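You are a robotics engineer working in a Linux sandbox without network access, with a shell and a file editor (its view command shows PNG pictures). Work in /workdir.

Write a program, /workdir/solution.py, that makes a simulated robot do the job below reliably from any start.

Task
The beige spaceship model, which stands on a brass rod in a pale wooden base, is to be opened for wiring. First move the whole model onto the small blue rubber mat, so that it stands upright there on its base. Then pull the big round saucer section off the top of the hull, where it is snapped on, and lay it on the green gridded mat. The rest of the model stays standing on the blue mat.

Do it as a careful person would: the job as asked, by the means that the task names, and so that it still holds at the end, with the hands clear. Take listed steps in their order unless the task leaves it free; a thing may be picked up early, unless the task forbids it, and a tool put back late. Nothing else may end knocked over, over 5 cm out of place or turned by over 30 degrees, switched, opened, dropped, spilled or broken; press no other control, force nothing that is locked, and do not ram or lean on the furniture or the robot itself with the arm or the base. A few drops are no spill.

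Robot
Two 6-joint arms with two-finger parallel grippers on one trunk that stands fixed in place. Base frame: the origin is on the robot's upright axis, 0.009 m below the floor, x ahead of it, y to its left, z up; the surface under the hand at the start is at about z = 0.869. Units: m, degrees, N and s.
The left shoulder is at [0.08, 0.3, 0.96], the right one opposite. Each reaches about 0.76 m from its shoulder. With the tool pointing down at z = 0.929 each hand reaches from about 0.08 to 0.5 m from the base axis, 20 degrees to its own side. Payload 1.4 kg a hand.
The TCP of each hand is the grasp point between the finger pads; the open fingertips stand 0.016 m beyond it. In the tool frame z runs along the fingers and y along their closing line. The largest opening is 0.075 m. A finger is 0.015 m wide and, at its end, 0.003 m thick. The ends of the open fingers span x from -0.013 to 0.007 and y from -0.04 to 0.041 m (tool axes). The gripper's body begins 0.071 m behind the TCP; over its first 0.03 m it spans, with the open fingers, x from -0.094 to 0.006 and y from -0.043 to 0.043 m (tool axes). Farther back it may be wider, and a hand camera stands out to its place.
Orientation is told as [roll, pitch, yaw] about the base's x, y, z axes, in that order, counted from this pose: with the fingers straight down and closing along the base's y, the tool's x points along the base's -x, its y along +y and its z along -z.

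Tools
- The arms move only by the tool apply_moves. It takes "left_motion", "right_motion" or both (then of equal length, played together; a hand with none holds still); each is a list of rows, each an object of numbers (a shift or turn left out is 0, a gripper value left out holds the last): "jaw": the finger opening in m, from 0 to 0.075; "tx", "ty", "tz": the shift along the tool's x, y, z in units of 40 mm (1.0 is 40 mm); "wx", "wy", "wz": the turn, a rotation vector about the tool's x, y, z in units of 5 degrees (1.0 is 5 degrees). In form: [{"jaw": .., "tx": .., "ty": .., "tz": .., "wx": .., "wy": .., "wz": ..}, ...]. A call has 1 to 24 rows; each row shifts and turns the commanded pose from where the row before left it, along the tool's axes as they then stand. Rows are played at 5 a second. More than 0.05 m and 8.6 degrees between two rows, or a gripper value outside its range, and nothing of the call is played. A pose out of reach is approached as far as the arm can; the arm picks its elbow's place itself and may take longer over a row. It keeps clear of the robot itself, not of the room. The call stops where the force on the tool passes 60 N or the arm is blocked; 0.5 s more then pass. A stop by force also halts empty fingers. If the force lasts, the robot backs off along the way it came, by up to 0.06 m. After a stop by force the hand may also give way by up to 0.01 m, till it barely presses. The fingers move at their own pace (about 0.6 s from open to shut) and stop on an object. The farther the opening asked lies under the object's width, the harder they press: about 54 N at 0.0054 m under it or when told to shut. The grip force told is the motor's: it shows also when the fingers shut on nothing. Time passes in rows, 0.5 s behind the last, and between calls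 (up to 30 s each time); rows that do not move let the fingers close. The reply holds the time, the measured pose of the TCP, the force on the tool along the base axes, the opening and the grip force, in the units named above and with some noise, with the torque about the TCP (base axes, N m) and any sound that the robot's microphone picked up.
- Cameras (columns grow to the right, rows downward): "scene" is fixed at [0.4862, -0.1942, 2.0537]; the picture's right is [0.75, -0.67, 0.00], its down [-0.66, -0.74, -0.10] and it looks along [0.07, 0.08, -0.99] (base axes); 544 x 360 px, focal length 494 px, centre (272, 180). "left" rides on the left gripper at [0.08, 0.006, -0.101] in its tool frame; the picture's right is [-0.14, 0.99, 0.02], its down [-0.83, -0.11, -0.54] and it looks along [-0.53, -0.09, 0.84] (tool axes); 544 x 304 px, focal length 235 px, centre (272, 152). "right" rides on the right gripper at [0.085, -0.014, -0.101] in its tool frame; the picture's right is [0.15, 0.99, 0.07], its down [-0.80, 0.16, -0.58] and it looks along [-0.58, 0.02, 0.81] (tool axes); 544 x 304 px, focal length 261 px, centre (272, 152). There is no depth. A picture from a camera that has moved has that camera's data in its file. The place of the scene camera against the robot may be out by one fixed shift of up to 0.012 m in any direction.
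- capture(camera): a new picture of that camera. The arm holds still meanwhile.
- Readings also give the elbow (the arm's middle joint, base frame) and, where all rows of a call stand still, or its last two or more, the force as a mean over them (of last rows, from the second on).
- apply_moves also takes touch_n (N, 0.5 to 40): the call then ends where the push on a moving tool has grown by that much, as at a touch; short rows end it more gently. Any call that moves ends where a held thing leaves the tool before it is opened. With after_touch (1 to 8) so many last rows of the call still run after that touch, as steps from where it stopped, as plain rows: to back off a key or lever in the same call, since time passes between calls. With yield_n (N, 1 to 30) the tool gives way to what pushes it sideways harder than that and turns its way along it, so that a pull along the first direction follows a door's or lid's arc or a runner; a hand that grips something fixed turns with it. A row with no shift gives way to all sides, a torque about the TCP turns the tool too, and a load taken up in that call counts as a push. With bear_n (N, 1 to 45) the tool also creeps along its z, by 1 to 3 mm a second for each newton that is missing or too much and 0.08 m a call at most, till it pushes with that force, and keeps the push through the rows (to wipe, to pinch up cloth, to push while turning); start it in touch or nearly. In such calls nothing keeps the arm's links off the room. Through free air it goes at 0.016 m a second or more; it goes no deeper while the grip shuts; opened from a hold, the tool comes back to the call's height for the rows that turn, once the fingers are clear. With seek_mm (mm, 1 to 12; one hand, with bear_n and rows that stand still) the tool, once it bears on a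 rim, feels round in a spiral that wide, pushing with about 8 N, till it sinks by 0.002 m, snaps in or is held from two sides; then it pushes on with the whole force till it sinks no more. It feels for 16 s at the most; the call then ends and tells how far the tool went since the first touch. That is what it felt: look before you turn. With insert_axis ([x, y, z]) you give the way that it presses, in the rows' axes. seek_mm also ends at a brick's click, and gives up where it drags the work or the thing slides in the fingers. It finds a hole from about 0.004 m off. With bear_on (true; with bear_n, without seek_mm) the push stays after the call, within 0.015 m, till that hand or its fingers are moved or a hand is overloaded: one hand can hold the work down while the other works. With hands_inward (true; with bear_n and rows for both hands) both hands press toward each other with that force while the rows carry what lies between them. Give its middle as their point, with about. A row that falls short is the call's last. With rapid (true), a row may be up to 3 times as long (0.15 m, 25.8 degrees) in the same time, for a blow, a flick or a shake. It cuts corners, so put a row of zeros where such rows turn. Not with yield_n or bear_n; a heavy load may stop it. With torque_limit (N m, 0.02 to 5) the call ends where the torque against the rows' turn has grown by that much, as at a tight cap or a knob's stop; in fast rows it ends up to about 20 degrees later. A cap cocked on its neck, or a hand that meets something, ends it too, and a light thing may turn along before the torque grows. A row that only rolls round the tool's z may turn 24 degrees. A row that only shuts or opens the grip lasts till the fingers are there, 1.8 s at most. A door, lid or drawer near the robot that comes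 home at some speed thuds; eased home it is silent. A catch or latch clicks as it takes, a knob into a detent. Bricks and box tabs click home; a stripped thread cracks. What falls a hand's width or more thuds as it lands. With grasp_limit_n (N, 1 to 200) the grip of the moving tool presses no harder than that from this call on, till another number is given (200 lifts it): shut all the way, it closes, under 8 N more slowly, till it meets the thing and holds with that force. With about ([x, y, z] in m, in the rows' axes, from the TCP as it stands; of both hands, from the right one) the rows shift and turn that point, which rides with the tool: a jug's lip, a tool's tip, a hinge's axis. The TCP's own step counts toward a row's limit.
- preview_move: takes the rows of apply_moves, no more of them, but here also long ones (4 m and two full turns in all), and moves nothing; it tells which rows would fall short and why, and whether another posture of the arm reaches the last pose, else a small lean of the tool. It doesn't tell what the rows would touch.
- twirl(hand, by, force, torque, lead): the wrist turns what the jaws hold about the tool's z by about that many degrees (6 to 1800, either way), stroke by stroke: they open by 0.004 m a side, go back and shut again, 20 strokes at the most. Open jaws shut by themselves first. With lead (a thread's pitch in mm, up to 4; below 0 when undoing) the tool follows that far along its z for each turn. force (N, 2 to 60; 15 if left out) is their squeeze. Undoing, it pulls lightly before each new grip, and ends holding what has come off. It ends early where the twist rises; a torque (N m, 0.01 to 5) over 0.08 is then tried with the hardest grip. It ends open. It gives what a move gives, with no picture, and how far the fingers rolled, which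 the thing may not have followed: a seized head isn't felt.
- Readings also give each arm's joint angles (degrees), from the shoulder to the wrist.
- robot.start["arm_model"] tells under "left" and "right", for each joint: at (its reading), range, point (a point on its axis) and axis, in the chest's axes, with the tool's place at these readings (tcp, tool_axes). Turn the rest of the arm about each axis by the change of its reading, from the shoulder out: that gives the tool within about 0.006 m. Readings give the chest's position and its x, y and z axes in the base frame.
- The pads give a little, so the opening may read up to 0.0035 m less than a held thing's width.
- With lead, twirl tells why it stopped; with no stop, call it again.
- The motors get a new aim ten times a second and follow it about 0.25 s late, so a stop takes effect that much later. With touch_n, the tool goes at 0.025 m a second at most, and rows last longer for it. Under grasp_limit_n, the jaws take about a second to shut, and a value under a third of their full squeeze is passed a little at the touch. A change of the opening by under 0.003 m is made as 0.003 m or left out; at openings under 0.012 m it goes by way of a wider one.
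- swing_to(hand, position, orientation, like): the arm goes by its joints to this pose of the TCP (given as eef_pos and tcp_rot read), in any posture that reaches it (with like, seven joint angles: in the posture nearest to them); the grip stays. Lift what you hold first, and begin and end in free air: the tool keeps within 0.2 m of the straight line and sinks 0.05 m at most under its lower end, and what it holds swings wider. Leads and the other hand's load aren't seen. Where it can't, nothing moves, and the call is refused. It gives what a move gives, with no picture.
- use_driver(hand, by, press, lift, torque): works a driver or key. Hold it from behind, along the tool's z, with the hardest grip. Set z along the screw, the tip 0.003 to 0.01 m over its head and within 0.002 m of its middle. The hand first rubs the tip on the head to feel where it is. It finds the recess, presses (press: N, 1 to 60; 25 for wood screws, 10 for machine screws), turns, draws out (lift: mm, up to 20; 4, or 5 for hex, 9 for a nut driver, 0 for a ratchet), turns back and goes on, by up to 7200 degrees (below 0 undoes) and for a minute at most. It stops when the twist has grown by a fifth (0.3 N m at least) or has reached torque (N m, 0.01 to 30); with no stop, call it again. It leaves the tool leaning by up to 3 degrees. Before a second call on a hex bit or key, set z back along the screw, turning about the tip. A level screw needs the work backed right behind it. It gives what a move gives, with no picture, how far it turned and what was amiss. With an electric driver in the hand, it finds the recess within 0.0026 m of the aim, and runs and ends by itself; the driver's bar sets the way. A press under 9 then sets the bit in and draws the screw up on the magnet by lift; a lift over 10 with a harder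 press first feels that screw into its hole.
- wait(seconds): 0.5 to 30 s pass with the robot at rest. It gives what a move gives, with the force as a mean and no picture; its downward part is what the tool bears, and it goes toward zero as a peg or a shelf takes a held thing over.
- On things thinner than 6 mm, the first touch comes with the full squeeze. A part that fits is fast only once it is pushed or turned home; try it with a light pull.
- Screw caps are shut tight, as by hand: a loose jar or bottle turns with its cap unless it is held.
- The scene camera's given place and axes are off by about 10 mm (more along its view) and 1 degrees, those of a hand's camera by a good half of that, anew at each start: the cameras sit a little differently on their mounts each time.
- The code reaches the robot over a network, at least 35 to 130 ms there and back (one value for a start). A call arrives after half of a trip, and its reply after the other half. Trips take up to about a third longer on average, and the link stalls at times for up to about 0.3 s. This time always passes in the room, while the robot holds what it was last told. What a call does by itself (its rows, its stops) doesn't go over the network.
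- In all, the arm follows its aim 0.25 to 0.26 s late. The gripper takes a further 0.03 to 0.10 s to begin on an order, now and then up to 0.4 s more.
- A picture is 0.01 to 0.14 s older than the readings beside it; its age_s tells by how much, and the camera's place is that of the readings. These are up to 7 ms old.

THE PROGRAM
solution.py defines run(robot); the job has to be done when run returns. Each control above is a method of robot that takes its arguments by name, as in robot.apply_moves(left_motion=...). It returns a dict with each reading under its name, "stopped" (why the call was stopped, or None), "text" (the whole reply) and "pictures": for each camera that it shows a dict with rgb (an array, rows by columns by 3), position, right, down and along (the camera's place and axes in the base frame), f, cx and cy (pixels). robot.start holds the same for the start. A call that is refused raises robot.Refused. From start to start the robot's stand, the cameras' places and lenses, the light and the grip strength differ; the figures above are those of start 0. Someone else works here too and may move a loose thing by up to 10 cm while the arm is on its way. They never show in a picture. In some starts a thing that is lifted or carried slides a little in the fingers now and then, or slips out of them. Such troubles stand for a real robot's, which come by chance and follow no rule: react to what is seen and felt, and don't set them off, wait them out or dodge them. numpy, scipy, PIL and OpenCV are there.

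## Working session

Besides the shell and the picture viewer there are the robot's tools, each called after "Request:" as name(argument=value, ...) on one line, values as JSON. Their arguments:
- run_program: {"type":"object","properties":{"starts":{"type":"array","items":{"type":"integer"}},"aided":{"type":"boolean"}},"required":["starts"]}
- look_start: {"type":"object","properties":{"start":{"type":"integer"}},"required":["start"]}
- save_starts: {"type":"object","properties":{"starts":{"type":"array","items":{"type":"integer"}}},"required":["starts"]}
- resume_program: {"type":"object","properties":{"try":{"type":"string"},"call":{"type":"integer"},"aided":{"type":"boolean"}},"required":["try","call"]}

Start 0 reads:
time: 0.0
left_eef_pos: [0.3062, 0.2976, 0.8852]
left_tcp_rot: [-0.4, -0.2, -0.6]
left_ft_force: [0.3, -0.8, 0.8]
left_torque: [0.01, 0.0, 0.0]
left_grip_width: 0.075
left_grasp_force: 0.1
left_joint angles: [0.3, 7.8, 0.0, 118.3, 53.7, 89.6, -0.3]
left_elbow: [0.116, 0.3, 1.2221]
right_eef_pos: [0.306, -0.3021, 0.8841]
right_tcp_rot: [-0.3, -0.1, -0.1]
right_ft_force: [-0.7, -0.6, 0.6]
right_torque: [-0.02, 0.01, -0.03]
right_grip_width: 0.075
right_grasp_force: 0.0
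right_joint angles: [-0.2, 8.0, 0.0, 118.4, 53.5, 90.3, -0.2]
right_elbow: [0.1168, -0.3001, 1.2206]
chest position: [0.0001, 0.0001, 0.9599]
chest axes: [[1.0, 0.0, 0.0], [0.0, 1.0, 0.0], [0.0, 0.0, 1.0]]
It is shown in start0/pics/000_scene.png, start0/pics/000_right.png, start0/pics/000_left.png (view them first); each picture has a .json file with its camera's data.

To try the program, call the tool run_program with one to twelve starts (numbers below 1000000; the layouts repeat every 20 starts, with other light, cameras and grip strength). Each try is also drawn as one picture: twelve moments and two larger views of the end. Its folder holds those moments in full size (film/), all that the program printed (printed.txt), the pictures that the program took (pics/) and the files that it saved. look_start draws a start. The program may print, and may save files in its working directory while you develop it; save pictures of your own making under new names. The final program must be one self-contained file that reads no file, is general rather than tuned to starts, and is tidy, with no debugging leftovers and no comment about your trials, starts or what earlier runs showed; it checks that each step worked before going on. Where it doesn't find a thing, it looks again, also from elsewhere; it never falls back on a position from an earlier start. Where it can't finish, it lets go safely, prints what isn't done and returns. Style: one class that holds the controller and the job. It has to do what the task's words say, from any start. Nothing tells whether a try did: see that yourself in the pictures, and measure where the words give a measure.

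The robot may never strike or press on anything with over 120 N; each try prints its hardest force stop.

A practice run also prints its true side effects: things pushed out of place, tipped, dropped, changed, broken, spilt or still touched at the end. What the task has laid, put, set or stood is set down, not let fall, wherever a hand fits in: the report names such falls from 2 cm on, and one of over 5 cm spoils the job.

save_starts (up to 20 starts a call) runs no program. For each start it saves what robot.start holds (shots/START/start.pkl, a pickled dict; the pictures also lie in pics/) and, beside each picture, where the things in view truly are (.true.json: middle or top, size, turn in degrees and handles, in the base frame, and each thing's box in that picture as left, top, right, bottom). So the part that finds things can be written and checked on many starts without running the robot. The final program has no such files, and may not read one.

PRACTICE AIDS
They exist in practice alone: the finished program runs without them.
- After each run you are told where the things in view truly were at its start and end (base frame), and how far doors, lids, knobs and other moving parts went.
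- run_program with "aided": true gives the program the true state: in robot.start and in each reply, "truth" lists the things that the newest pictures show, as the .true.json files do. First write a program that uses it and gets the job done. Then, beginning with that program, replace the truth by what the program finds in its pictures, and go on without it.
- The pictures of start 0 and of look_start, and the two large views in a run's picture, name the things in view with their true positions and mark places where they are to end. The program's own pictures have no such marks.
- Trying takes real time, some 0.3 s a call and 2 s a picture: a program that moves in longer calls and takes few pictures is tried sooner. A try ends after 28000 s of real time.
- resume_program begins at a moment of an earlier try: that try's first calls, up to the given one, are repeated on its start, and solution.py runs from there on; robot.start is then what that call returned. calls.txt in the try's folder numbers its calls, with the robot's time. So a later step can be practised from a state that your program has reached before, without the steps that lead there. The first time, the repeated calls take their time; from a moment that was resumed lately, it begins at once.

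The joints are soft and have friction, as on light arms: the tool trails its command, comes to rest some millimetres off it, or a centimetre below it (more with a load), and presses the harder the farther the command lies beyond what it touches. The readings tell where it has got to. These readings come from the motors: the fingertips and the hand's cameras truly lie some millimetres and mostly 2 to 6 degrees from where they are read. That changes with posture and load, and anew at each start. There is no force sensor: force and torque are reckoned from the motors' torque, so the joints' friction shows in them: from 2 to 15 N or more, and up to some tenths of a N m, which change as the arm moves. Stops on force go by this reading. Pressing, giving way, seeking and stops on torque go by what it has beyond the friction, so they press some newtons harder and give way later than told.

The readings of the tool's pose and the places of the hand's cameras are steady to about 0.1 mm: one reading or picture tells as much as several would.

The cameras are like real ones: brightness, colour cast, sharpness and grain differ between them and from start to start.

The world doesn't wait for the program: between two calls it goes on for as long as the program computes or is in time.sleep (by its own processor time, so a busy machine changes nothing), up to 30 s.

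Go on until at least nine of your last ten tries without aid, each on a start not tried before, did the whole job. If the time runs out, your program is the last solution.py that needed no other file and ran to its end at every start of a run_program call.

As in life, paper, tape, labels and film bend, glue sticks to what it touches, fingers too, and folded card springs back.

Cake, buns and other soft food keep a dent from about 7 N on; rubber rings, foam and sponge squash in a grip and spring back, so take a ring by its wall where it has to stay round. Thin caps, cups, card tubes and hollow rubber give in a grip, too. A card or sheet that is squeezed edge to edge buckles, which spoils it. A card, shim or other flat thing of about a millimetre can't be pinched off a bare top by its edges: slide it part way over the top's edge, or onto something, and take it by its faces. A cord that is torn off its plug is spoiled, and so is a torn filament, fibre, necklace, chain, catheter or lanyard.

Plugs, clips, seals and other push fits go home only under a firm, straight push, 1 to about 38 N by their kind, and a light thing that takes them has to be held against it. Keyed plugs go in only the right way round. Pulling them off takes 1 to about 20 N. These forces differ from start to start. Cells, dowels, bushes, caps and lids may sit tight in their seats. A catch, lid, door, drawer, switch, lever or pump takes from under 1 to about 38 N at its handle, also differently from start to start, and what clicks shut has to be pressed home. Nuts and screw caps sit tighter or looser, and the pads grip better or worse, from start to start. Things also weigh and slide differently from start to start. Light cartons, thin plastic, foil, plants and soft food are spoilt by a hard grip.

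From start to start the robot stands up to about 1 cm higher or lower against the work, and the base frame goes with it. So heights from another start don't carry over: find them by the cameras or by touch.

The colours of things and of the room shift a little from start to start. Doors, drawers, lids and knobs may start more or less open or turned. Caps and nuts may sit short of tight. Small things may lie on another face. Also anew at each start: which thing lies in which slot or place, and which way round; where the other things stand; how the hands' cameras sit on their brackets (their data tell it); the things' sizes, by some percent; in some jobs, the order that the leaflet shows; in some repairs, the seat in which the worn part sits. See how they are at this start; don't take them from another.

```bash
cd /workdir; ls -laR . | head -50; for f in start0/pics/*.json; do echo $f; cat $f; echo; done; nproc; free -g; python3 -c "import cv2,scipy,numpy;print(cv2.__version__,scipy.__version__,numpy.__version__)"
```

```text
.:
total 16
drwxr-xr-x  4 agent agent 4096 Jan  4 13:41 .
drwxr-xr-x 22 root  root  4096 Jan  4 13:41 ..
drwxr-xr-x  2 agent agent 4096 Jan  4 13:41 pics
drwxr-xr-x  3 agent agent 4096 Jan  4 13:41 start0

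./pics:
total 8
drwxr-xr-x 2 agent agent 4096 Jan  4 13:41 .
drwxr-xr-x 4 agent agent 4096 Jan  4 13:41 ..

./start0:
total 12
drwxr-xr-x 3 agent agent 4096 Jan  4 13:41 .
drwxr-xr-x 4 agent agent 4096 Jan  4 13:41 ..
drwxr-xr-x 2 agent agent 4096 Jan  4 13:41 pics

./start0/pics:
total 772
drwxr-xr-x 2 agent agent   4096 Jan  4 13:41 .
drwxr-xr-x 3 agent agent   4096 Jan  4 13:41 ..
-rw-r--r-- 1 agent agent    198 Jan  1  1970 000_left.json
-rw-r--r-- 1 agent agent 180074 Jan  1  1970 000_left.png
-rw-r--r-- 1 agent agent    200 Jan  1  1970 000_right.json
-rw-r--r-- 1 agent agent 252082 Jan  1  1970 000_right.png
-rw-r--r-- 1 agent agent    199 Jan  1  1970 000_scene.json
-rw-r--r-- 1 agent agent 333017 Jan  1  1970 000_scene.png
start0/pics/000_left.json
{"position": [0.2256, 0.3053, 0.9853], "right": [0.1553, 0.9876, -0.0219], "down": [0.83, -0.1184, 0.5449], "along": [0.5356, -0.1028, -0.8382], "f": 235.3, "cx": 272.0, "cy": 152.0, "age_s": 0.117}
start0/pics/000_right.json
{"position": [0.2211, -0.3161, 0.9857], "right": [-0.1442, 0.9865, -0.0778], "down": [0.8007, 0.1625, 0.5766], "along": [0.5814, 0.0208, -0.8134], "f": 261.0, "cx": 272.0, "cy": 152.0, "age_s": 0.094}
start0/pics/000_scene.json
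{"position": [0.4862, -0.1942, 2.0537], "right": [0.7463, -0.6656, 0.0], "down": [-0.6621, -0.7423, -0.1033], "along": [0.0687, 0.0771, -0.9947], "f": 494.5, "cx": 272.0, "cy": 180.0, "age_s": 0.097}
2
               total        used        free      shared  buff/cache   available
Mem:               3           0           3           0           0           3
Swap:              0           0           0
4.12.0 1.16.1 2.3.5
```

View /workdir/start0/pics/000_scene.png

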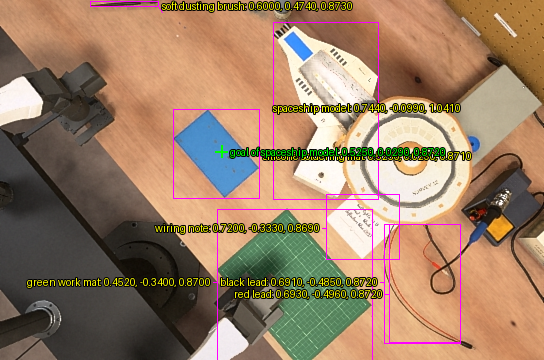

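View /workdir/start0/pics/000_right.png

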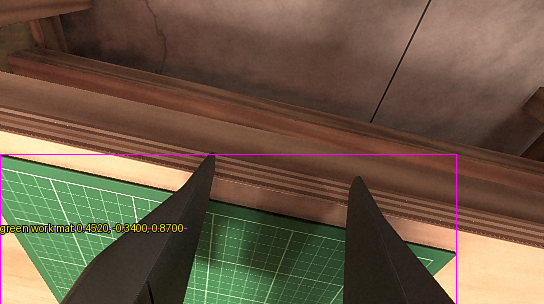

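View /workdir/start0/pics/000_left.png

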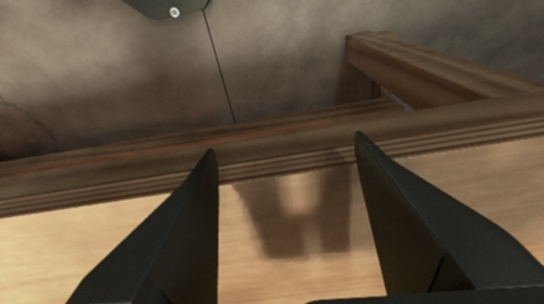

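Request:
save_starts(starts=[0,1,2,3,4,5,6,7,8,9,10,11,12,13,14,15,16,17,18,19])

```text
shots/0: start.pkl, pics/000_scene.true.json, pics/000_right.true.json, pics/000_left.true.json
shots/1: start.pkl, pics/000_scene.true.json, pics/000_right.true.json, pics/000_left.true.json
shots/2: start.pkl, pics/000_scene.true.json, pics/000_right.true.json, pics/000_left.true.json
shots/3: start.pkl, pics/000_scene.true.json, pics/000_right.true.json, pics/000_left.true.json
start 4: the simulator could not run this start; take another
shots/5: start.pkl, pics/000_scene.true.json, pics/000_right.true.json, pics/000_left.true.json
shots/6: start.pkl, pics/000_scene.true.json, pics/000_right.true.json, pics/000_left.true.json
shots/7: start.pkl, pics/000_scene.true.json, pics/000_right.true.json, pics/000_left.true.json
shots/8: start.pkl, pics/000_scene.true.json, pics/000_right.true.json, pics/000_left.true.json
shots/9: start.pkl, pics/000_scene.true.json, pics/000_right.true.json, pics/000_left.true.json
shots/10: start.pkl, pics/000_scene.true.json, pics/000_right.true.json, pics/000_left.true.json
shots/11: start.pkl, pics/000_scene.true.json, pics/000_right.true.json, pics/000_left.true.json
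shots/12: start.pkl, pics/000_scene.true.json, pics/000_right.true.json, pics/000_left.true.json
shots/13: start.pkl, pics/000_scene.true.json, pics/000_right.true.json, pics/000_left.true.json
shots/14: start.pkl, pics/000_scene.true.json, pics/000_right.true.json, pics/000_left.true.json
shots/15: start.pkl, pics/000_scene.true.json, pics/000_right.true.json, pics/000_left.true.json
shots/16: start.pkl, pics/000_scene.true.json, pics/000_right.true.json, pics/000_left.true.json
shots/17: start.pkl, pics/000_scene.true.json, pics/000_right.true.json, pics/000_left.true.json
shots/18: start.pkl, pics/000_scene.true.json, pics/000_right.true.json, pics/000_left.true.json
shots/19: start.pkl, pics/000_scene.true.json, pics/000_right.true.json, pics/000_left.true.json
```

Request:
look_start(start=1)

```text
time: 0.0
left_eef_pos: [0.3988, 0.2999, 0.887]
left_tcp_rot: [-0.4, -0.6, -0.1]
left_ft_force: [-0.7, 0.0, -0.1]
left_torque: [-0.02, -0.02, 0.0]
left_grip_width: 0.075
left_grasp_force: 0.0
left_joint angles: [-0.1, 26.5, 0.0, 93.0, 59.9, 89.6, -0.3]
left_elbow: [0.1982, 0.3001, 1.1961]
right_eef_pos: [0.398, -0.3002, 0.8854]
right_tcp_rot: [-0.6, -0.4, 0.5]
right_ft_force: [-0.4, -0.2, 0.2]
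right_torque: [0.01, -0.01, 0.0]
right_grip_width: 0.075
right_grasp_force: 0.1
right_joint angles: [0.3, 26.6, 0.0, 93.3, 59.7, 90.6, -0.3]
right_elbow: [0.1982, -0.2988, 1.1961]
chest position: [-0.0, 0.0, 0.96]
chest axes: [[1.0, 0.0, 0.0], [0.0, 1.0, 0.0], [0.0, 0.0, 1.0]]
pictures: runs/002_start1/pics/000_scene.png, runs/002_start1/pics/000_right.png, runs/002_start1/pics/000_left.png
```

```bash
cd /workdir; cat shots/0/pics/000_scene.true.json; echo; cat shots/1/pics/000_scene.true.json; echo; python3 -c "
import pickle
s=pickle.load(open('shots/0/start.pkl','rb'))
for k,v in s.items():
    if k=='pictures':
        for c,p in v.items(): print(c,{a:(b if a!='rgb' else (b.shape,b.dtype)) for a,b in p.items()})
    else: print(k,repr(v))
"
```

```text
{"time_s": 0.0, "things": [{"name": "spaceship model", "centre": [0.744, -0.099, 1.041], "size": [0.326, 0.237, 0.345], "yaw": -90.0, "tilt": 0, "foot_top_z": [0.869, 1.214], "box": [273, 22, 378, 199]}, {"name": "soldering mat", "top": [0.525, 0.029, 0.872], "size": [0.174, 0.092], "yaw": -84.0}, {"name": "green work mat", "centre": [0.452, -0.34, 0.87], "size": [0.308, 0.226, 0.003], "yaw": -90.0, "tilt": 0, "foot_top_z": [0.869, 0.872], "box": [217, 209, 372, 360]}, {"name": "soft dusting brush", "centre": [0.6, 0.474, 0.873], "size": [0.17, 0.008, 0.008], "yaw": -38.0, "tilt": 1, "foot_top_z": [0.867, 0.878], "box": [90, 1, 158, 6]}, {"name": "silicone soldering mat", "centre": [0.525, 0.029, 0.871], "size": [0.195, 0.113, 0.005], "yaw": -90.0, "tilt": 0, "foot_top_z": [0.869, 0.873], "box": [173, 109, 259, 198]}, {"name": "wiring note", "centre": [0.72, -0.333, 0.869], "corners": [[0.821, -0.397, 0.869], [0.819, -0.267, 0.869], [0.619, -0.269, 0.869], [0.621, -0.399, 0.869]], "top_z": 0.869, "own_corners": [[0.619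, -0.269, 0.869], [0.621, -0.399, 0.869], [0.821, -0.397, 0.869], [0.819, -0.267, 0.869]], "lies_open": 1.0, "box": [326, 194, 399, 259]}, {"name": "black lead", "centre": [0.691, -0.485, 0.872], "corners": [[0.851, -0.342, 0.891], [0.844, -0.343, 0.89], [0.633, -0.632, 0.87], [0.661, -0.696, 0.874]], "top_z": 0.891, "box": [384, 224, 460, 343]}, {"name": "red lead", "centre": [0.693, -0.496, 0.872], "corners": [[0.85, -0.376, 0.891], [0.752, -0.396, 0.87], [0.638, -0.615, 0.87], [0.665, -0.695, 0.874]], "top_z": 0.891, "box": [389, 224, 460, 342]}]}
{"time_s": 0.0, "things": [{"name": "spaceship model", "centre": [0.73, 0.219, 1.032], "size": [0.326, 0.237, 0.345], "yaw": -84.0, "tilt": 0, "foot_top_z": [0.86, 1.205], "box": [162, 80, 287, 198]}, {"name": "soldering mat", "top": [0.497, 0.322, 0.862], "size": [0.167, 0.088], "yaw": -78.0}, {"name": "silicone soldering mat", "centre": [0.497, 0.322, 0.862], "size": [0.186, 0.108, 0.005], "yaw": -84.0, "tilt": 0, "foot_top_z": [0.86, 0.864], "box": [164, 206, 225, 246]}, {"name": "green work mat", "centre": [0.466, -0.054, 0.861], "size": [0.294, 0.216, 0.003], "yaw": -84.0, "tilt": 0, "foot_top_z": [0.86, 0.863], "box": [261, 219, 365, 301]}, {"name": "barrel plug", "centre": [0.725, -0.4, 0.865], "size": [0.011, 0.011, 0.038], "yaw": -149.0, "tilt": 90, "foot_top_z": [0.86, 0.871], "box": [432, 192, 444, 199]}, {"name": "blue led board", "centre": [0.663, -0.518, 0.865], "size": [0.05, 0.03, 0.01], "yaw": -62.0, "tilt": 0, "foot_top_z": [0.86, 0.87], "box": [467, 215, 486, 229]}, {"name": "black lead", "centre": [0.719, -0.171, 0.863], "corners": [[0.862, -0.011, 0.882], [0.856, -0.013, 0.881], [0.678, -0.324, 0.861], [0.713, -0.384, 0.865]], "top_z": 0.882, "box": [329, 145, 433, 209]}, {"name": "red lead", "centre": [0.73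, -0.174, 0.864], "corners": [[0.866, -0.044, 0.882], [0.747, -0.067, 0.864], [0.711, -0.369, 0.864], [0.717, -0.382, 0.865]], "top_z": 0.882, "box": [330, 145, 432, 199]}, {"name": "long crocodile clip", "centre": [0.753, -0.27, 0.862], "size": [0.059, 0.008, 0.005], "yaw": -126.0, "tilt": 0, "foot_top_z": [0.86, 0.864], "box": [389, 173, 402, 186]}, {"name": "red clip lead", "centre": [0.807, -0.17, 0.863], "corners": [[0.874, -0.119, 0.862], [0.874, -0.119, 0.862], [0.769, -0.247, 0.862], [0.769, -0.247, 0.862]], "top_z": 0.867, "box": [353, 137, 390, 174]}, {"name": "wiring note", "centre": [0.732, -0.017, 0.86], "corners": [[0.839, -0.069, 0.86], [0.823, 0.06, 0.86], [0.624, 0.036, 0.86], [0.64, -0.093, 0.86]], "top_z": 0.86, "own_corners": [[0.624, 0.036, 0.86], [0.64, -0.093, 0.86], [0.839, -0.069, 0.86], [0.823, 0.06, 0.86]], "lies_open": 1.0, "box": [293, 144, 336, 205]}, {"name": "red led board", "centre": [0.68, -0.644, 0.865], "size": [0.05, 0.03, 0.01], "yaw": -84.0, "tilt": 0, "foot_top_z": [0.86, 0.87], "box": [510, 219, 528, 230]}]}
stopped None
text 'time: 0.0\nleft_eef_pos: [0.3062, 0.2976, 0.8852]\nleft_tcp_rot: [-0.4, -0.2, -0.6]\nleft_ft_force: [0.3, -0.8, 0.8]\nleft_torque: [0.01, 0.0, 0.0]\nleft_grip_width: 0.075\nleft_grasp_force: 0.1\nleft_joint angles: [0.3, 7.8, 0.0, 118.3, 53.7, 89.6, -0.3]\nleft_elbow: [0.116, 0.3, 1.2221]\nright_eef_pos: [0.306, -0.3021, 0.8841]\nright_tcp_rot: [-0.3, -0.1, -0.1]\nright_ft_force: [-0.7, -0.6, 0.6]\nright_torque: [-0.02, 0.01, -0.03]\nright_grip_width: 0.075\nright_grasp_force: 0.0\nright_joint angles: [-0.2, 8.0, 0.0, 118.4, 53.5, 90.3, -0.2]\nright_elbow: [0.1168, -0.3001, 1.2206]\nchest position: [0.0001, 0.0001, 0.9599]\nchest axes: [[1.0, 0.0, 0.0], [0.0, 1.0, 0.0], [0.0, 0.0, 1.0]]'
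time 0.0
left_eef_pos [0.3062, 0.2976, 0.8852]
left_tcp_rot [-0.4, -0.2, -0.6]
left_ft_force [0.3, -0.8, 0.8]
left_torque [0.01, 0.0, 0.0]
left_grip_width 0.075
left_grasp_force 0.1
left_joint angles [0.3, 7.8, 0.0, 118.3, 53.7, 89.6, -0.3]
left_elbow [0.116, 0.3, 1.2221]
right_eef_pos [0.306, -0.3021, 0.8841]
right_tcp_rot [-0.3, -0.1, -0.1]
right_ft_force [-0.7, -0.6, 0.6]
right_torque [-0.02, 0.01, -0.03]
right_grip_width 0.075
right_grasp_force 0.0
right_joint angles [-0.2, 8.0, 0.0, 118.4, 53.5, 90.3, -0.2]
right_elbow [0.1168, -0.3001, 1.2206]
chest position [0.0001, 0.0001, 0.9599]
chest axes [[1.0, 0.0, 0.0], [0.0, 1.0, 0.0], [0.0, 0.0, 1.0]]
scene {'position': array([ 0.4862, -0.1942,  2.0537]), 'right': array([ 0.7463, -0.6656,  0.    ]), 'down': array([-0.6621, -0.7423, -0.1033]), 'along': array([ 0.0687,  0.0771, -0.9947]), 'f': 494.5, 'cx': 272.0, 'cy': 180.0, 'age_s': 0.097, 'rgb': ((360, 544, 3), dtype('uint8'))}
right {'position': array([ 0.2211, -0.3161,  0.9857]), 'right': array([-0.1442,  0.9865, -0.0778]), 'down': array([0.8007, 0.1625, 0.5766]), 'along': array([ 0.5814,  0.0208, -0.8134]), 'f': 261.0, 'cx': 272.0, 'cy': 152.0, 'age_s': 0.094, 'rgb': ((304, 544, 3), dtype('uint8'))}
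left {'position': array([0.2256, 0.3053, 0.9853]), 'right': array([ 0.1553,  0.9876, -0.0219]), 'down': array([ 0.83  , -0.1184,  0.5449]), 'along': array([ 0.5356, -0.1028, -0.8382]), 'f': 235.3, 'cx': 272.0, 'cy': 152.0, 'age_s': 0.117, 'rgb': ((304, 544, 3), dtype('uint8'))}
arm_model {'left': {'at': [0.35, 7.83, 0.0, 118.26, 53.68, 89.62, -0.27], 'range': [[-148.0, 173.0], [-88.0, 118.0], [0.0, 0.0], [2.0, 175.0], [-88.0, 88.0], [2.0, 178.0], [-118.0, 118.0]], 'point': [[0.06, 0.3, -0.0409], [0.08, 0.2999, 0.0], [0.08, 0.2999, 0.0], [0.116, 0.2996, 0.2615], [0.3493, 0.2982, 0.1657], [0.3891, 0.298, 0.0918], [0.3497, 0.298, 0.0564]], 'axis': [[0.0, 0.0, -1.0], [0.0061, 1.0, 0.0], [0.0, 0.0, 0.0], [0.0061, 1.0, 0.0], [0.0061, 1.0, 0.0], [1.0, -0.0061, 0.0038], [-0.0037, 0.0067, 1.0]], 'slides': [False, False, False, False, False, False, False], 'tcp': [0.3062, 0.2976, -0.0748], 'tool_axes': [[-0.9999, 0.0109, -0.0038], [0.0109, 0.9999, -0.0067], [0.0037, -0.0067, -1.0]]}, 'right': {'at': [-0.25, 7.98, 0.0, 118.39, 53.49, 90.3, -0.19], 'range': [[-148.0, 173.0], [-88.0, 118.0], [0.0, 0.0], [2.0, 175.0], [-88.0, 88.0], [2.0, 178.0], [-118.0, 118.0]], 'point': [[0.06, -0.3, -0.0409], [0.08, -0.3001, 0.0], [0.08, -0.3001, 0.0], [0.1167, -0.3002, 0.2614], [0.3495, -0.3012, 0.1645], [0.3892, -0.3014, 0.0905], [0.3498, -0.3014, 0.0552]], 'axis': [[0.0, 0.0, 1.0], [0.0043, 1.0, 0.0], [0.0, 0.0, 0.0], [0.0043, 1.0, 0.0], [0.0043, 1.0, 0.0], [-1.0, 0.0043, -0.0024], [0.0023, -0.0053, -1.0]], 'slides': [False, False, False, False, False, False, False], 'tcp': [0.3061, -0.3021, -0.0759], 'tool_axes': [[-1.0, 0.0009, -0.0024], [0.0009, 1.0, -0.0053], [0.0023, -0.0053, -1.0]]}}
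```

```bash
cd /workdir; mkdir -p v; python3 -c "
import pickle,numpy as np,cv2,os
ims=[]
for i in range(20):
    if not os.path.exists(f'shots/{i}/start.pkl'): continue
    s=pickle.load(open(f'shots/{i}/start.pkl','rb'))
    im=s['pictures']['scene']['rgb'][:,:,::-1].copy()
    cv2.putText(im,str(i),(5,25),0,0.9,(0,255,255),2)
    ims.append(im)
ims.append(ims[0]*0)
for j,(a,b) in enumerate([(0,9),(9,18)]):
    g=np.vstack([np.hstack(ims[k:k+3]) for k in range(a,b,3)])
    cv2.imwrite(f'v/grid{j}.png',g)
"
```

```text
(no output)
```

View /workdir/v/grid0.png

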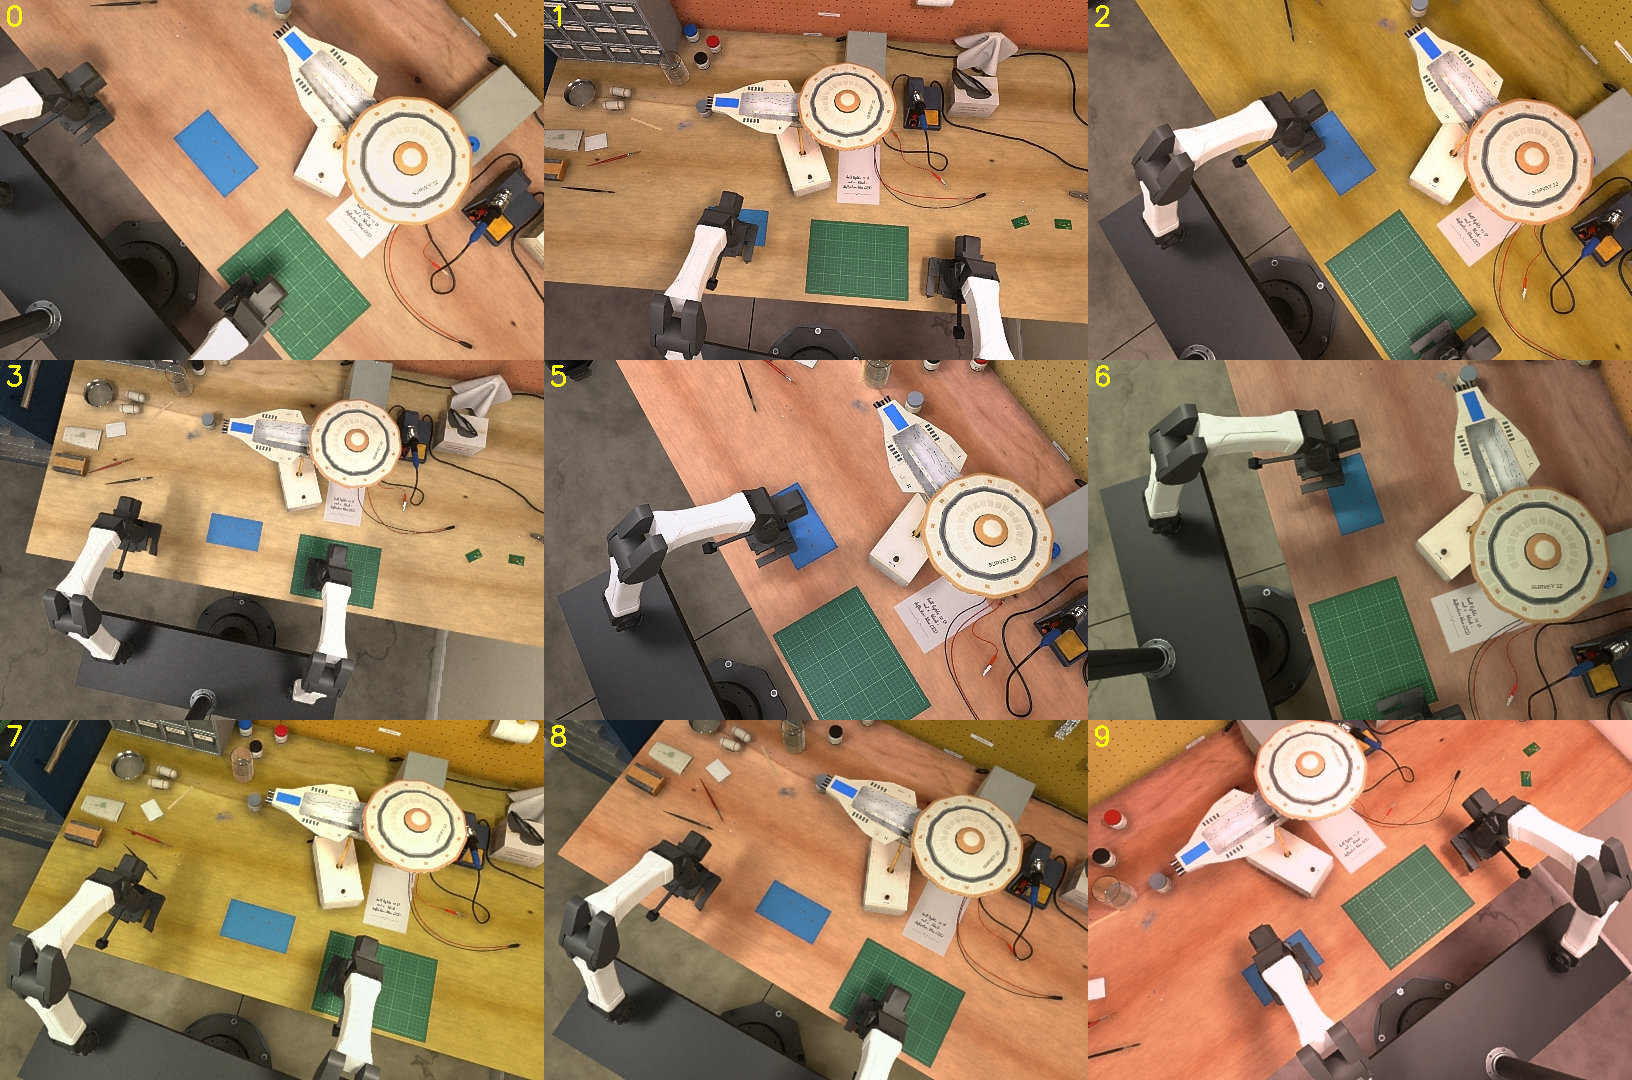

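View /workdir/v/grid1.png

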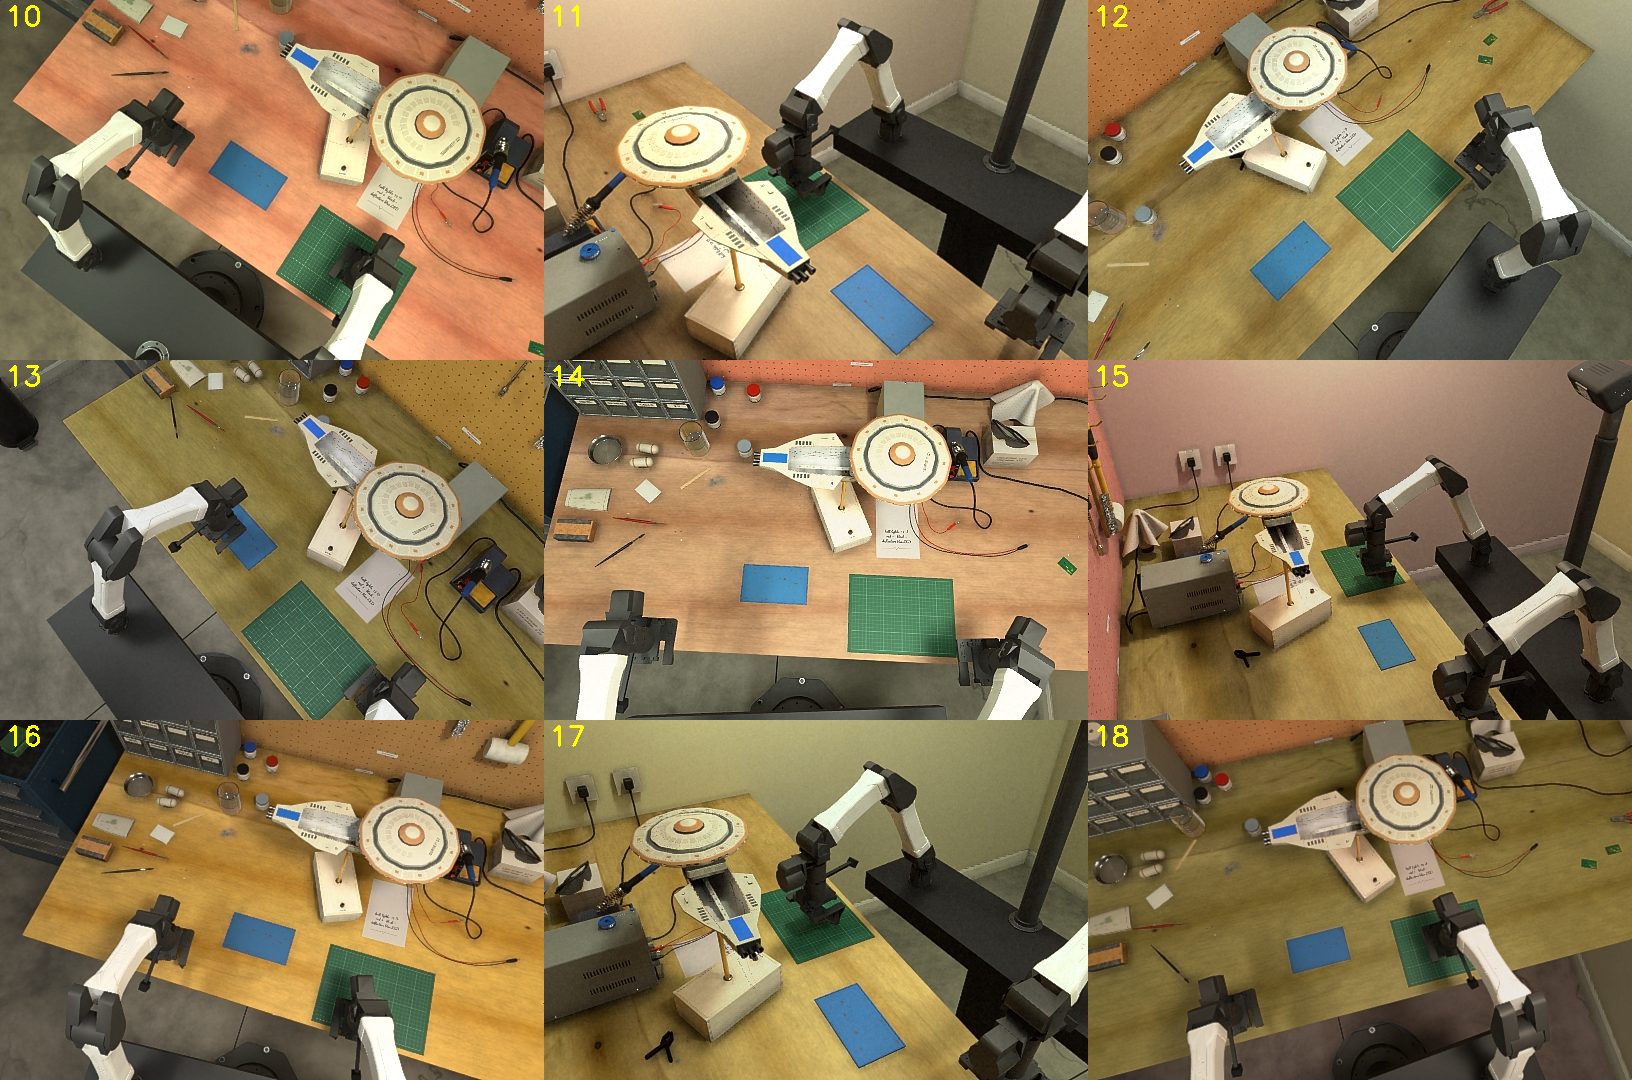

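```bash
cd /workdir; python3 -c "
import pickle,numpy as np,cv2,os,json
for i in range(20):
    if not os.path.exists(f'shots/{i}/start.pkl'): continue
    s=pickle.load(open(f'shots/{i}/start.pkl','rb'))
    t=json.load(open(f'shots/{i}/pics/000_scene.true.json'))['things']
    p=s['pictures']['scene']
    print(i,'cam',p['position'],p['along'],p['f'],'L',s['left_eef_pos'],'R',s['right_eef_pos'], s['pictures']['left']['f'], s['pictures']['right']['f'])
    for o in t:
        if any(k in o['name'] for k in ['ship','saucer','silicone','green work']): print('   ',o['name'][:10],o['centre'],o['size'],o['yaw'],o['foot_top_z'])
"
python3 -c "
import pickle,numpy as np,cv2,os
def crop(i,b,s):
    st=pickle.load(open(f'/workdir/shots/{i}/start.pkl','rb'))
    im=st['pictures']['scene']['rgb'][b[1]:b[3],b[0]:b[2],::-1]
    return cv2.resize(im,None,fx=s,fy=s,interpolation=cv2.INTER_CUBIC)
a=crop(11,(60,90,290,360),3);b=crop(17,(70,70,270,340),3);c=crop(15,(130,110,260,290),4.5)
cv2.imwrite('/workdir/v/z.png',np.hstack([a,b,c]))
"
```

```text
0 cam [ 0.4862 -0.1942  2.0537] [ 0.0687  0.0771 -0.9947] 494.5 L [0.3062, 0.2976, 0.8852] R [0.306, -0.3021, 0.8841] 235.3 261.0
    spaceship  [0.744, -0.099, 1.041] [0.326, 0.237, 0.345] -90.0 [0.869, 1.214]
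    green work [0.452, -0.34, 0.87] [0.308, 0.226, 0.003] -90.0 [0.869, 0.872]
    silicone s [0.525, 0.029, 0.871] [0.195, 0.113, 0.005] -90.0 [0.869, 0.873]
1 cam [0.3009 0.0343 2.0276] [ 0.2992  0.0538 -0.9527] 395.6 L [0.3988, 0.2999, 0.887] R [0.398, -0.3002, 0.8854] 244.2 254.1
    spaceship  [0.73, 0.219, 1.032] [0.326, 0.237, 0.345] -84.0 [0.86, 1.205]
    silicone s [0.497, 0.322, 0.862] [0.186, 0.108, 0.005] -84.0 [0.86, 0.864]
    green work [0.466, -0.054, 0.861] [0.294, 0.216, 0.003] -84.0 [0.86, 0.863]
2 cam [ 0.4064 -0.0309  2.0098] [ 0.1012  0.144  -0.9844] 457.6 L [0.3975, 0.299, 0.8855] R [0.3977, -0.3001, 0.8848] 268.7 222.3
    spaceship  [0.736, 0.116, 1.029] [0.326, 0.237, 0.345] -89.0 [0.856, 1.201]
    silicone s [0.513, 0.239, 0.858] [0.199, 0.115, 0.005] -89.0 [0.856, 0.861]
    green work [0.449, -0.133, 0.858] [0.315, 0.231, 0.003] -89.0 [0.856, 0.859]
3 cam [ 0.4214 -0.1298  2.0029] [ 0.1031  0.02   -0.9945] 326.4 L [0.3992, 0.3012, 0.8866] R [0.3976, -0.3031, 0.8855] 248.0 258.8
    spaceship  [0.754, -0.103, 1.032] [0.326, 0.237, 0.345] -89.0 [0.86, 1.205]
    green work [0.469, -0.352, 0.861] [0.289, 0.212, 0.003] -89.0 [0.86, 0.863]
    silicone s [0.53, 0.019, 0.862] [0.183, 0.106, 0.004] -89.0 [0.86, 0.864]
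5 cam [ 0.3909 -0.0581  2.0416] [ 0.1289  0.2325 -0.964 ] 482.4 L [0.3976, 0.2988, 0.8864] R [0.397, -0.2995, 0.8853] 254.9 266.6
    spaceship  [0.749, 0.19, 1.034] [0.326, 0.237, 0.345] -88.0 [0.861, 1.207]
    silicone s [0.525, 0.31, 0.864] [0.204, 0.118, 0.005] -88.0 [0.861, 0.866]
    green work [0.467, -0.062, 0.863] [0.323, 0.237, 0.003] -88.0 [0.861, 0.865]
6 cam [ 0.4108 -0.1029  2.0021] [ 0.063   0.1901 -0.9797] 494.5 L [0.397, 0.2999, 0.8859] R [0.3983, -0.2995, 0.8855] 224.9 214.8
    spaceship  [0.716, 0.096, 1.033] [0.326, 0.237, 0.345] -91.0 [0.86, 1.205]
    silicone s [0.497, 0.226, 0.862] [0.187, 0.108, 0.005] -91.0 [0.86, 0.865]
    green work [0.422, -0.143, 0.861] [0.294, 0.216, 0.003] -91.0 [0.86, 0.863]
7 cam [ 0.2923 -0.1323  1.9619] [ 0.2813  0.1081 -0.9535] 378.1 L [0.3972, 0.3, 0.8863] R [0.3978, -0.303, 0.8851] 232.6 269.1
    spaceship  [0.749, -0.131, 1.028] [0.326, 0.237, 0.345] -86.0 [0.855, 1.201]
    green work [0.477, -0.394, 0.857] [0.322, 0.236, 0.003] -86.0 [0.855, 0.859]
    silicone s [0.521, -0.02, 0.858] [0.204, 0.118, 0.005] -86.0 [0.855, 0.86]
8 cam [ 0.2943 -0.1558  2.01  ] [ 0.2321  0.1192 -0.9654] 404.3 L [0.3976, 0.3003, 0.885] R [0.3059, -0.3004, 0.884] 251.8 224.4
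    spaceship  [0.731, -0.108, 1.038] [0.326, 0.237, 0.345] -92.0 [0.865, 1.21]
    green work [0.431, -0.34, 0.867] [0.303, 0.222, 0.003] -92.0 [0.865, 0.868]
    silicone s [0.515, 0.027, 0.867] [0.192, 0.111, 0.005] -92.0 [0.865, 0.87]
9 cam [0.3111 0.2219 1.9944] [ 0.2039 -0.1483 -0.9677] 426.0 L [0.398, 0.2977, 0.8837] R [0.3936, -0.2983, 0.8841] 259.0 252.9
    spaceship  [0.707, 0.184, 1.024] [0.326, 0.237, 0.345] -89.0 [0.852, 1.197]
    silicone s [0.484, 0.306, 0.854] [0.191, 0.111, 0.005] -89.0 [0.852, 0.856]
    green work [0.421, -0.066, 0.853] [0.302, 0.221, 0.003] -89.0 [0.852, 0.855]
10 cam [ 0.3613 -0.1053  1.9821] [ 0.1501  0.1091 -0.9826] 409.2 L [0.3951, 0.3014, 0.8875] R [0.3993, -0.303, 0.8851] 250.6 258.4
    spaceship  [0.718, -0.039, 1.028] [0.326, 0.237, 0.345] -88.0 [0.855, 1.201]
    green work [0.434, -0.29, 0.857] [0.311, 0.228, 0.003] -88.0 [0.855, 0.858]
    silicone s [0.494, 0.082, 0.858] [0.197, 0.114, 0.005] -88.0 [0.855, 0.86]
11 cam [1.0777 0.3598 1.7564] [-0.5386 -0.513  -0.6684] 494.5 L [0.3977, 0.2993, 0.8854] R [0.397, -0.2971, 0.8841] 233.5 258.6
    spaceship  [0.752, -0.1, 1.025] [0.326, 0.237, 0.345] -96.0 [0.852, 1.197]
    green work [0.437, -0.311, 0.854] [0.307, 0.225, 0.003] -96.0 [0.852, 0.855]
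    silicone s [0.546, 0.049, 0.854] [0.194, 0.112, 0.005] -96.0 [0.852, 0.857]
12 cam [0.2647 0.0465 2.0236] [ 0.2164 -0.26   -0.9411] 410.6 L [0.3056, 0.2999, 1.033] R [0.2381, -0.4609, 1.0339] 270.4 257.3
    spaceship  [0.734, -0.131, 1.039] [0.326, 0.237, 0.345] -95.0 [0.867, 1.212]
    green work [0.422, -0.346, 0.868] [0.316, 0.232, 0.003] -95.0 [0.867, 0.87]
    silicone s [0.526, 0.016, 0.869] [0.2, 0.116, 0.005] -95.0 [0.867, 0.871]
13 cam [ 0.2659 -0.098   1.9809] [ 0.2262  0.2494 -0.9416] 404.2 L [0.3968, 0.2993, 0.8857] R [0.3934, -0.3019, 0.8848] 260.8 268.7
    spaceship  [0.705, 0.13, 1.025] [0.326, 0.237, 0.345] -92.0 [0.853, 1.198]
    silicone s [0.488, 0.263, 0.855] [0.194, 0.113, 0.005] -92.0 [0.853, 0.858]
    green work [0.408, -0.105, 0.854] [0.307, 0.225, 0.003] -92.0 [0.853, 0.856]
14 cam [ 0.2839 -0.0728  2.043 ] [ 0.2926 -0.0112 -0.9562] 402.4 L [0.3059, 0.3011, 1.033] R [0.2363, -0.4628, 1.0346] 261.6 243.4
    spaceship  [0.723, -0.114, 1.041] [0.326, 0.237, 0.345] -95.0 [0.868, 1.213]
    green work [0.414, -0.334, 0.87] [0.305, 0.224, 0.003] -95.0 [0.868, 0.871]
    silicone s [0.513, 0.03, 0.87] [0.193, 0.112, 0.005] -95.0 [0.868, 0.873]
15 cam [0.8859 0.917  1.8652] [-0.2558 -0.7927 -0.5534] 494.5 L [0.3946, 0.3023, 0.8903] R [0.3983, -0.3023, 0.8853] 263.1 231.3
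    spaceship  [0.735, -0.141, 1.03] [0.326, 0.237, 0.345] -87.0 [0.857, 1.203]
    green work [0.459, -0.401, 0.859] [0.281, 0.206, 0.003] -87.0 [0.857, 0.86]
    silicone s [0.507, -0.028, 0.859] [0.178, 0.103, 0.004] -87.0 [0.857, 0.862]
16 cam [ 0.2423 -0.0453  1.986 ] [ 0.3398  0.0722 -0.9377] 374.4 L [0.3978, 0.2974, 0.8852] R [0.3011, -0.2457, 0.8845] 219.3 268.2
    spaceship  [0.743, -0.084, 1.037] [0.326, 0.237, 0.345] -94.0 [0.864, 1.21]
    green work [0.435, -0.305, 0.866] [0.317, 0.232, 0.003] -94.0 [0.864, 0.868]
    silicone s [0.533, 0.059, 0.867] [0.201, 0.116, 0.005] -94.0 [0.864, 0.869]
17 cam [0.9853 0.5224 1.7106] [-0.4367 -0.6663 -0.6045] 476.5 L [0.3969, 0.301, 0.8865] R [0.3987, -0.3001, 0.8858] 269.2 261.5
    spaceship  [0.745, -0.131, 1.031] [0.326, 0.237, 0.345] -96.0 [0.858, 1.204]
    green work [0.429, -0.34, 0.86] [0.308, 0.226, 0.003] -96.0 [0.858, 0.861]
    silicone s [0.54, 0.02, 0.861] [0.195, 0.113, 0.005] -96.0 [0.858, 0.863]
18 cam [ 0.3682 -0.0292  2.0007] [ 0.2345 -0.0783 -0.969 ] 374.0 L [0.3975, 0.2989, 0.8862] R [0.3997, -0.3036, 0.8852] 252.9 226.3
    spaceship  [0.756, -0.095, 1.027] [0.326, 0.237, 0.345] -95.0 [0.854, 1.2]
    green work [0.447, -0.313, 0.856] [0.279, 0.204, 0.003] -95.0 [0.854, 0.857]
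    silicone s [0.547, 0.05, 0.856] [0.176, 0.102, 0.004] -95.0 [0.854, 0.859]
19 cam [ 0.3165 -0.2343  1.9771] [ 0.2339  0.1665 -0.9579] 417.7 L [0.3974, 0.2997, 0.8867] R [0.3986, -0.3019, 0.8855] 219.9 241.1
    spaceship  [0.751, -0.136, 1.034] [0.326, 0.237, 0.345] -97.0 [0.862, 1.207]
    green work [0.434, -0.344, 0.863] [0.305, 0.224, 0.003] -97.0 [0.862, 0.865]
    silicone s [0.546, 0.016, 0.864] [0.193, 0.112, 0.005] -97.0 [0.862, 0.866]
```

View /workdir/v/z.png

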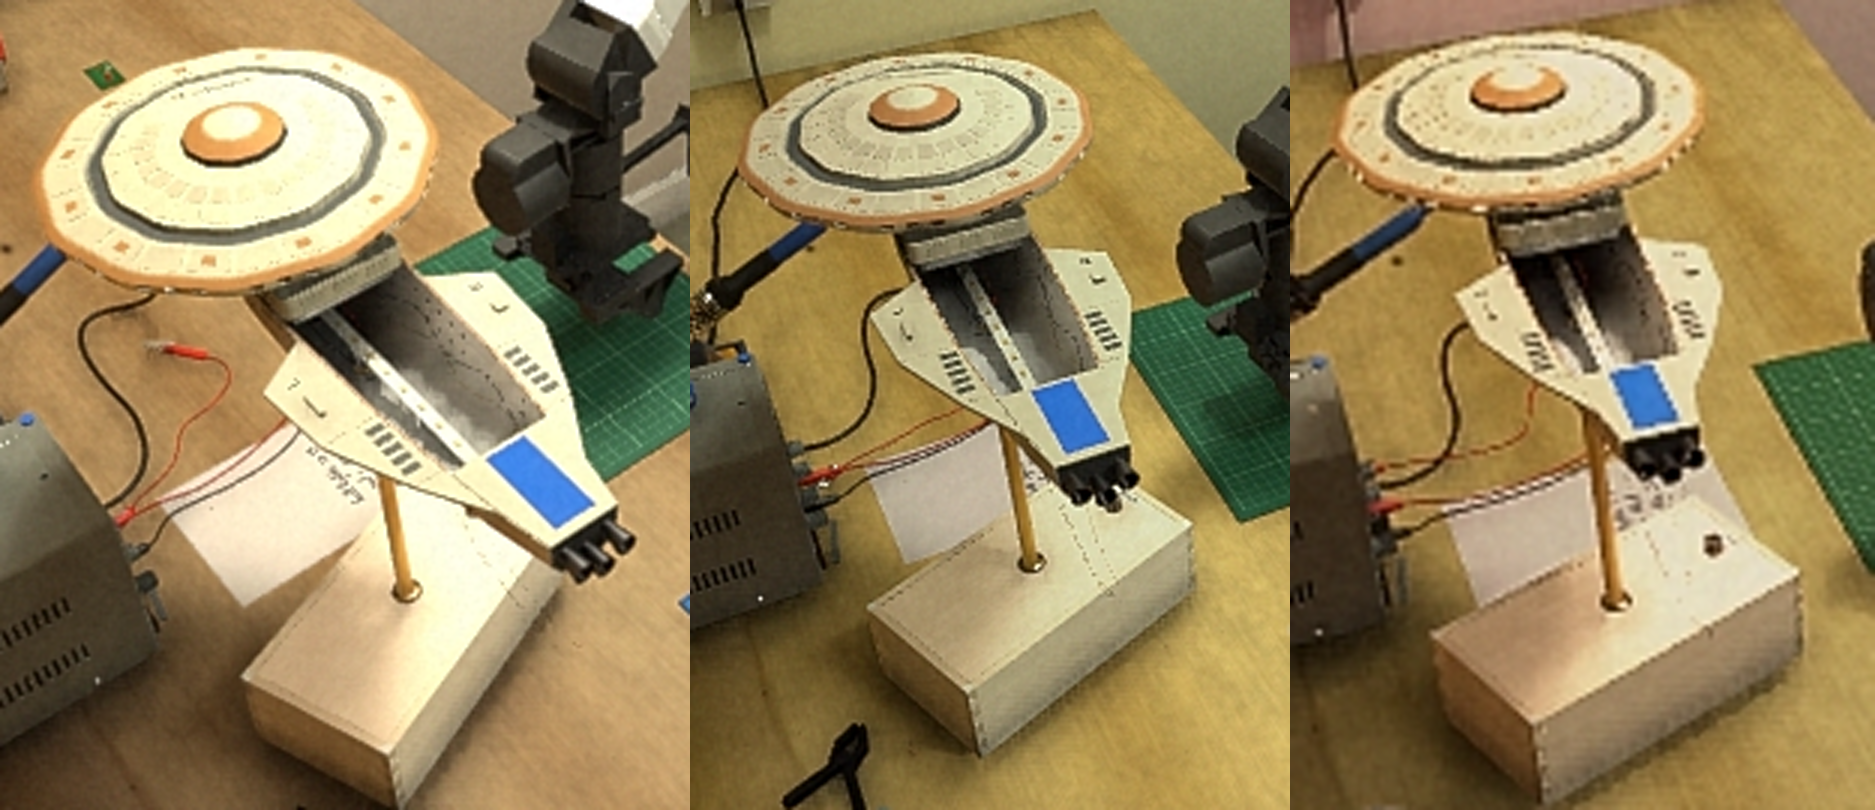

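```bash
cd /workdir; cat > kin.py <<'EOF'
import numpy as np
from scipy.spatial.transform import Rotation as Rot
R0=np.diag([-1.,1,-1])
def rpy2R(rpy): return Rot.from_euler('xyz',rpy,degrees=True).as_matrix()@R0
def R2rpy(R):
    import warnings
    with warnings.catch_warnings():
        warnings.simplefilter('ignore')
        return Rot.from_matrix(R@R0).as_euler('xyz',degrees=True)
def rod(a,t):
    K=np.array([[0,-a[2],a[1]],[a[2],0,-a[0]],[-a[1],a[0],0]])
    return np.eye(3)+np.sin(t)*K+(1-np.cos(t))*K@K
def toolR(az,dip,roll=0):
    """tool z has azimuth az and points dip degrees under level"""
    return rod([0,0,1],np.radians(az))@rod([0,1,0],np.radians(dip-90))@R0@rod([0,0,1],np.radians(roll))
class Arm:
    def __init__(s,m,chest):
        idx=[0,1,3,4,5,6]
        s.at=np.array(m['at'])[idx]; s.rng=np.array(m['range'])[idx]
        s.pt=np.array(m['point'])[idx]+chest; s.ax=np.array(m['axis'])[idx]
        s.ax/=np.linalg.norm(s.ax,axis=1)[:,None]
        s.tcp=np.array(m['tcp'])+chest; s.R=Rot.from_matrix(np.array(m['tool_axes']).T).as_matrix()
    def fk(s,q,full=False):
        R=np.eye(3);t=np.zeros(3);P=[];A=[]
        for i in range(6):
            P.append(R@s.pt[i]+t);A.append(R@s.ax[i])
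            Ri=rod(s.ax[i],np.radians(q[i]-s.at[i]))
            t=t+R@(s.pt[i]-Ri@s.pt[i]);R=R@Ri
        if full: return R@s.tcp+t,R@s.R,np.array(P),np.array(A)
        return R@s.tcp+t,R@s.R
    def ik(s,p,R,q0=None,it=60):
        q=np.array(s.at if q0 is None else q0,float)
        for k in range(it):
            pp,RR,P,A=s.fk(q,True)
            e=np.r_[p-pp,0.2*Rot.from_matrix(R@RR.T).as_rotvec()]
            if np.linalg.norm(e)<2e-4: break
            J=np.vstack([np.cross(A,pp-P).T,0.2*A.T])
            d=np.degrees(J.T@np.linalg.solve(J@J.T+1e-4*np.eye(6),e))
            d*=min(1,25/np.abs(d).max())
            q=np.clip(q+d,s.rng[:,0],s.rng[:,1])
        return q,np.linalg.norm(e)
EOF
cat > t1.py <<'EOF'
import pickle
from kin import *
np.set_printoptions(precision=3,suppress=True)
s=pickle.load(open('shots/0/start.pkl','rb'))
A={h:Arm(s['arm_model'][h],np.array(s['chest position'])) for h in ['left','right']}
for h,p,az,dip,roll in [('right',[0.52,-0.17,1.08],18,0,0),('right',[0.74,-0.1,1.02],18,0,0),('right',[0.74,-0.1,1.02],18,15,0),('right',[0.5,-0.2,1.23],0,0,90),('left',[0.5,0.1,1.1],-35,0,0),('left',[0.5,0.3,1.02],0,0,0),('right',[0.35,-0.34,0.9],0,20,90),('right',[0.35,-0.34,0.9],0,40,90),('right',[0.53,0.03,1.02],90,0,0)]:
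    print(h,p,az,dip,roll,*A[h].ik(np.array(p),toolR(az,dip,roll)))
EOF
python3 t1.py
```

```text
right [0.52, -0.17, 1.08] 18 0 0 [ 14.584  -3.032 130.051 -37.024  86.585   0.005] 1.7796605528221773e-06
right [0.74, -0.1, 1.02] 18 0 0 [ 15.887  50.701  67.559 -28.266  87.887   0.005] 1.5590216762628756e-05
right [0.74, -0.1, 1.02] 18 15 0 [15.951 54.898 45.942  4.143 88.022 -0.524] 0.00018426431737459629
right [0.5, -0.2, 1.23] 0 0 90 [ 11.531 -14.602 115.044 -10.45  101.529  90.004] 1.9179081568491694e-06
left [0.5, 0.1, 1.1] -35 0 0 [ 19.024  -2.634 124.844 -32.229  74.03    0.004] 0.00019601871747198211
left [0.5, 0.3, 1.02] 0 0 0 [  0.022  -3.461 146.425 -52.98   90.026   0.004] 7.471600407025659e-06
right [0.35, -0.34, 0.9] 0 20 90 [-32.183  -3.617 175.    -60.491  59.962  77.859] 0.019172364816608563
right [0.35, -0.34, 0.9] 0 40 90 [-27.364 -20.99  160.883  -6.526  69.381  71.608] 1.2030944690305515e-06
right [0.53, 0.03, 1.02] 90 0 0 [ 19.202  40.308  86.144 -36.475  19.203   0.025] 2.046239420797164e-05
```

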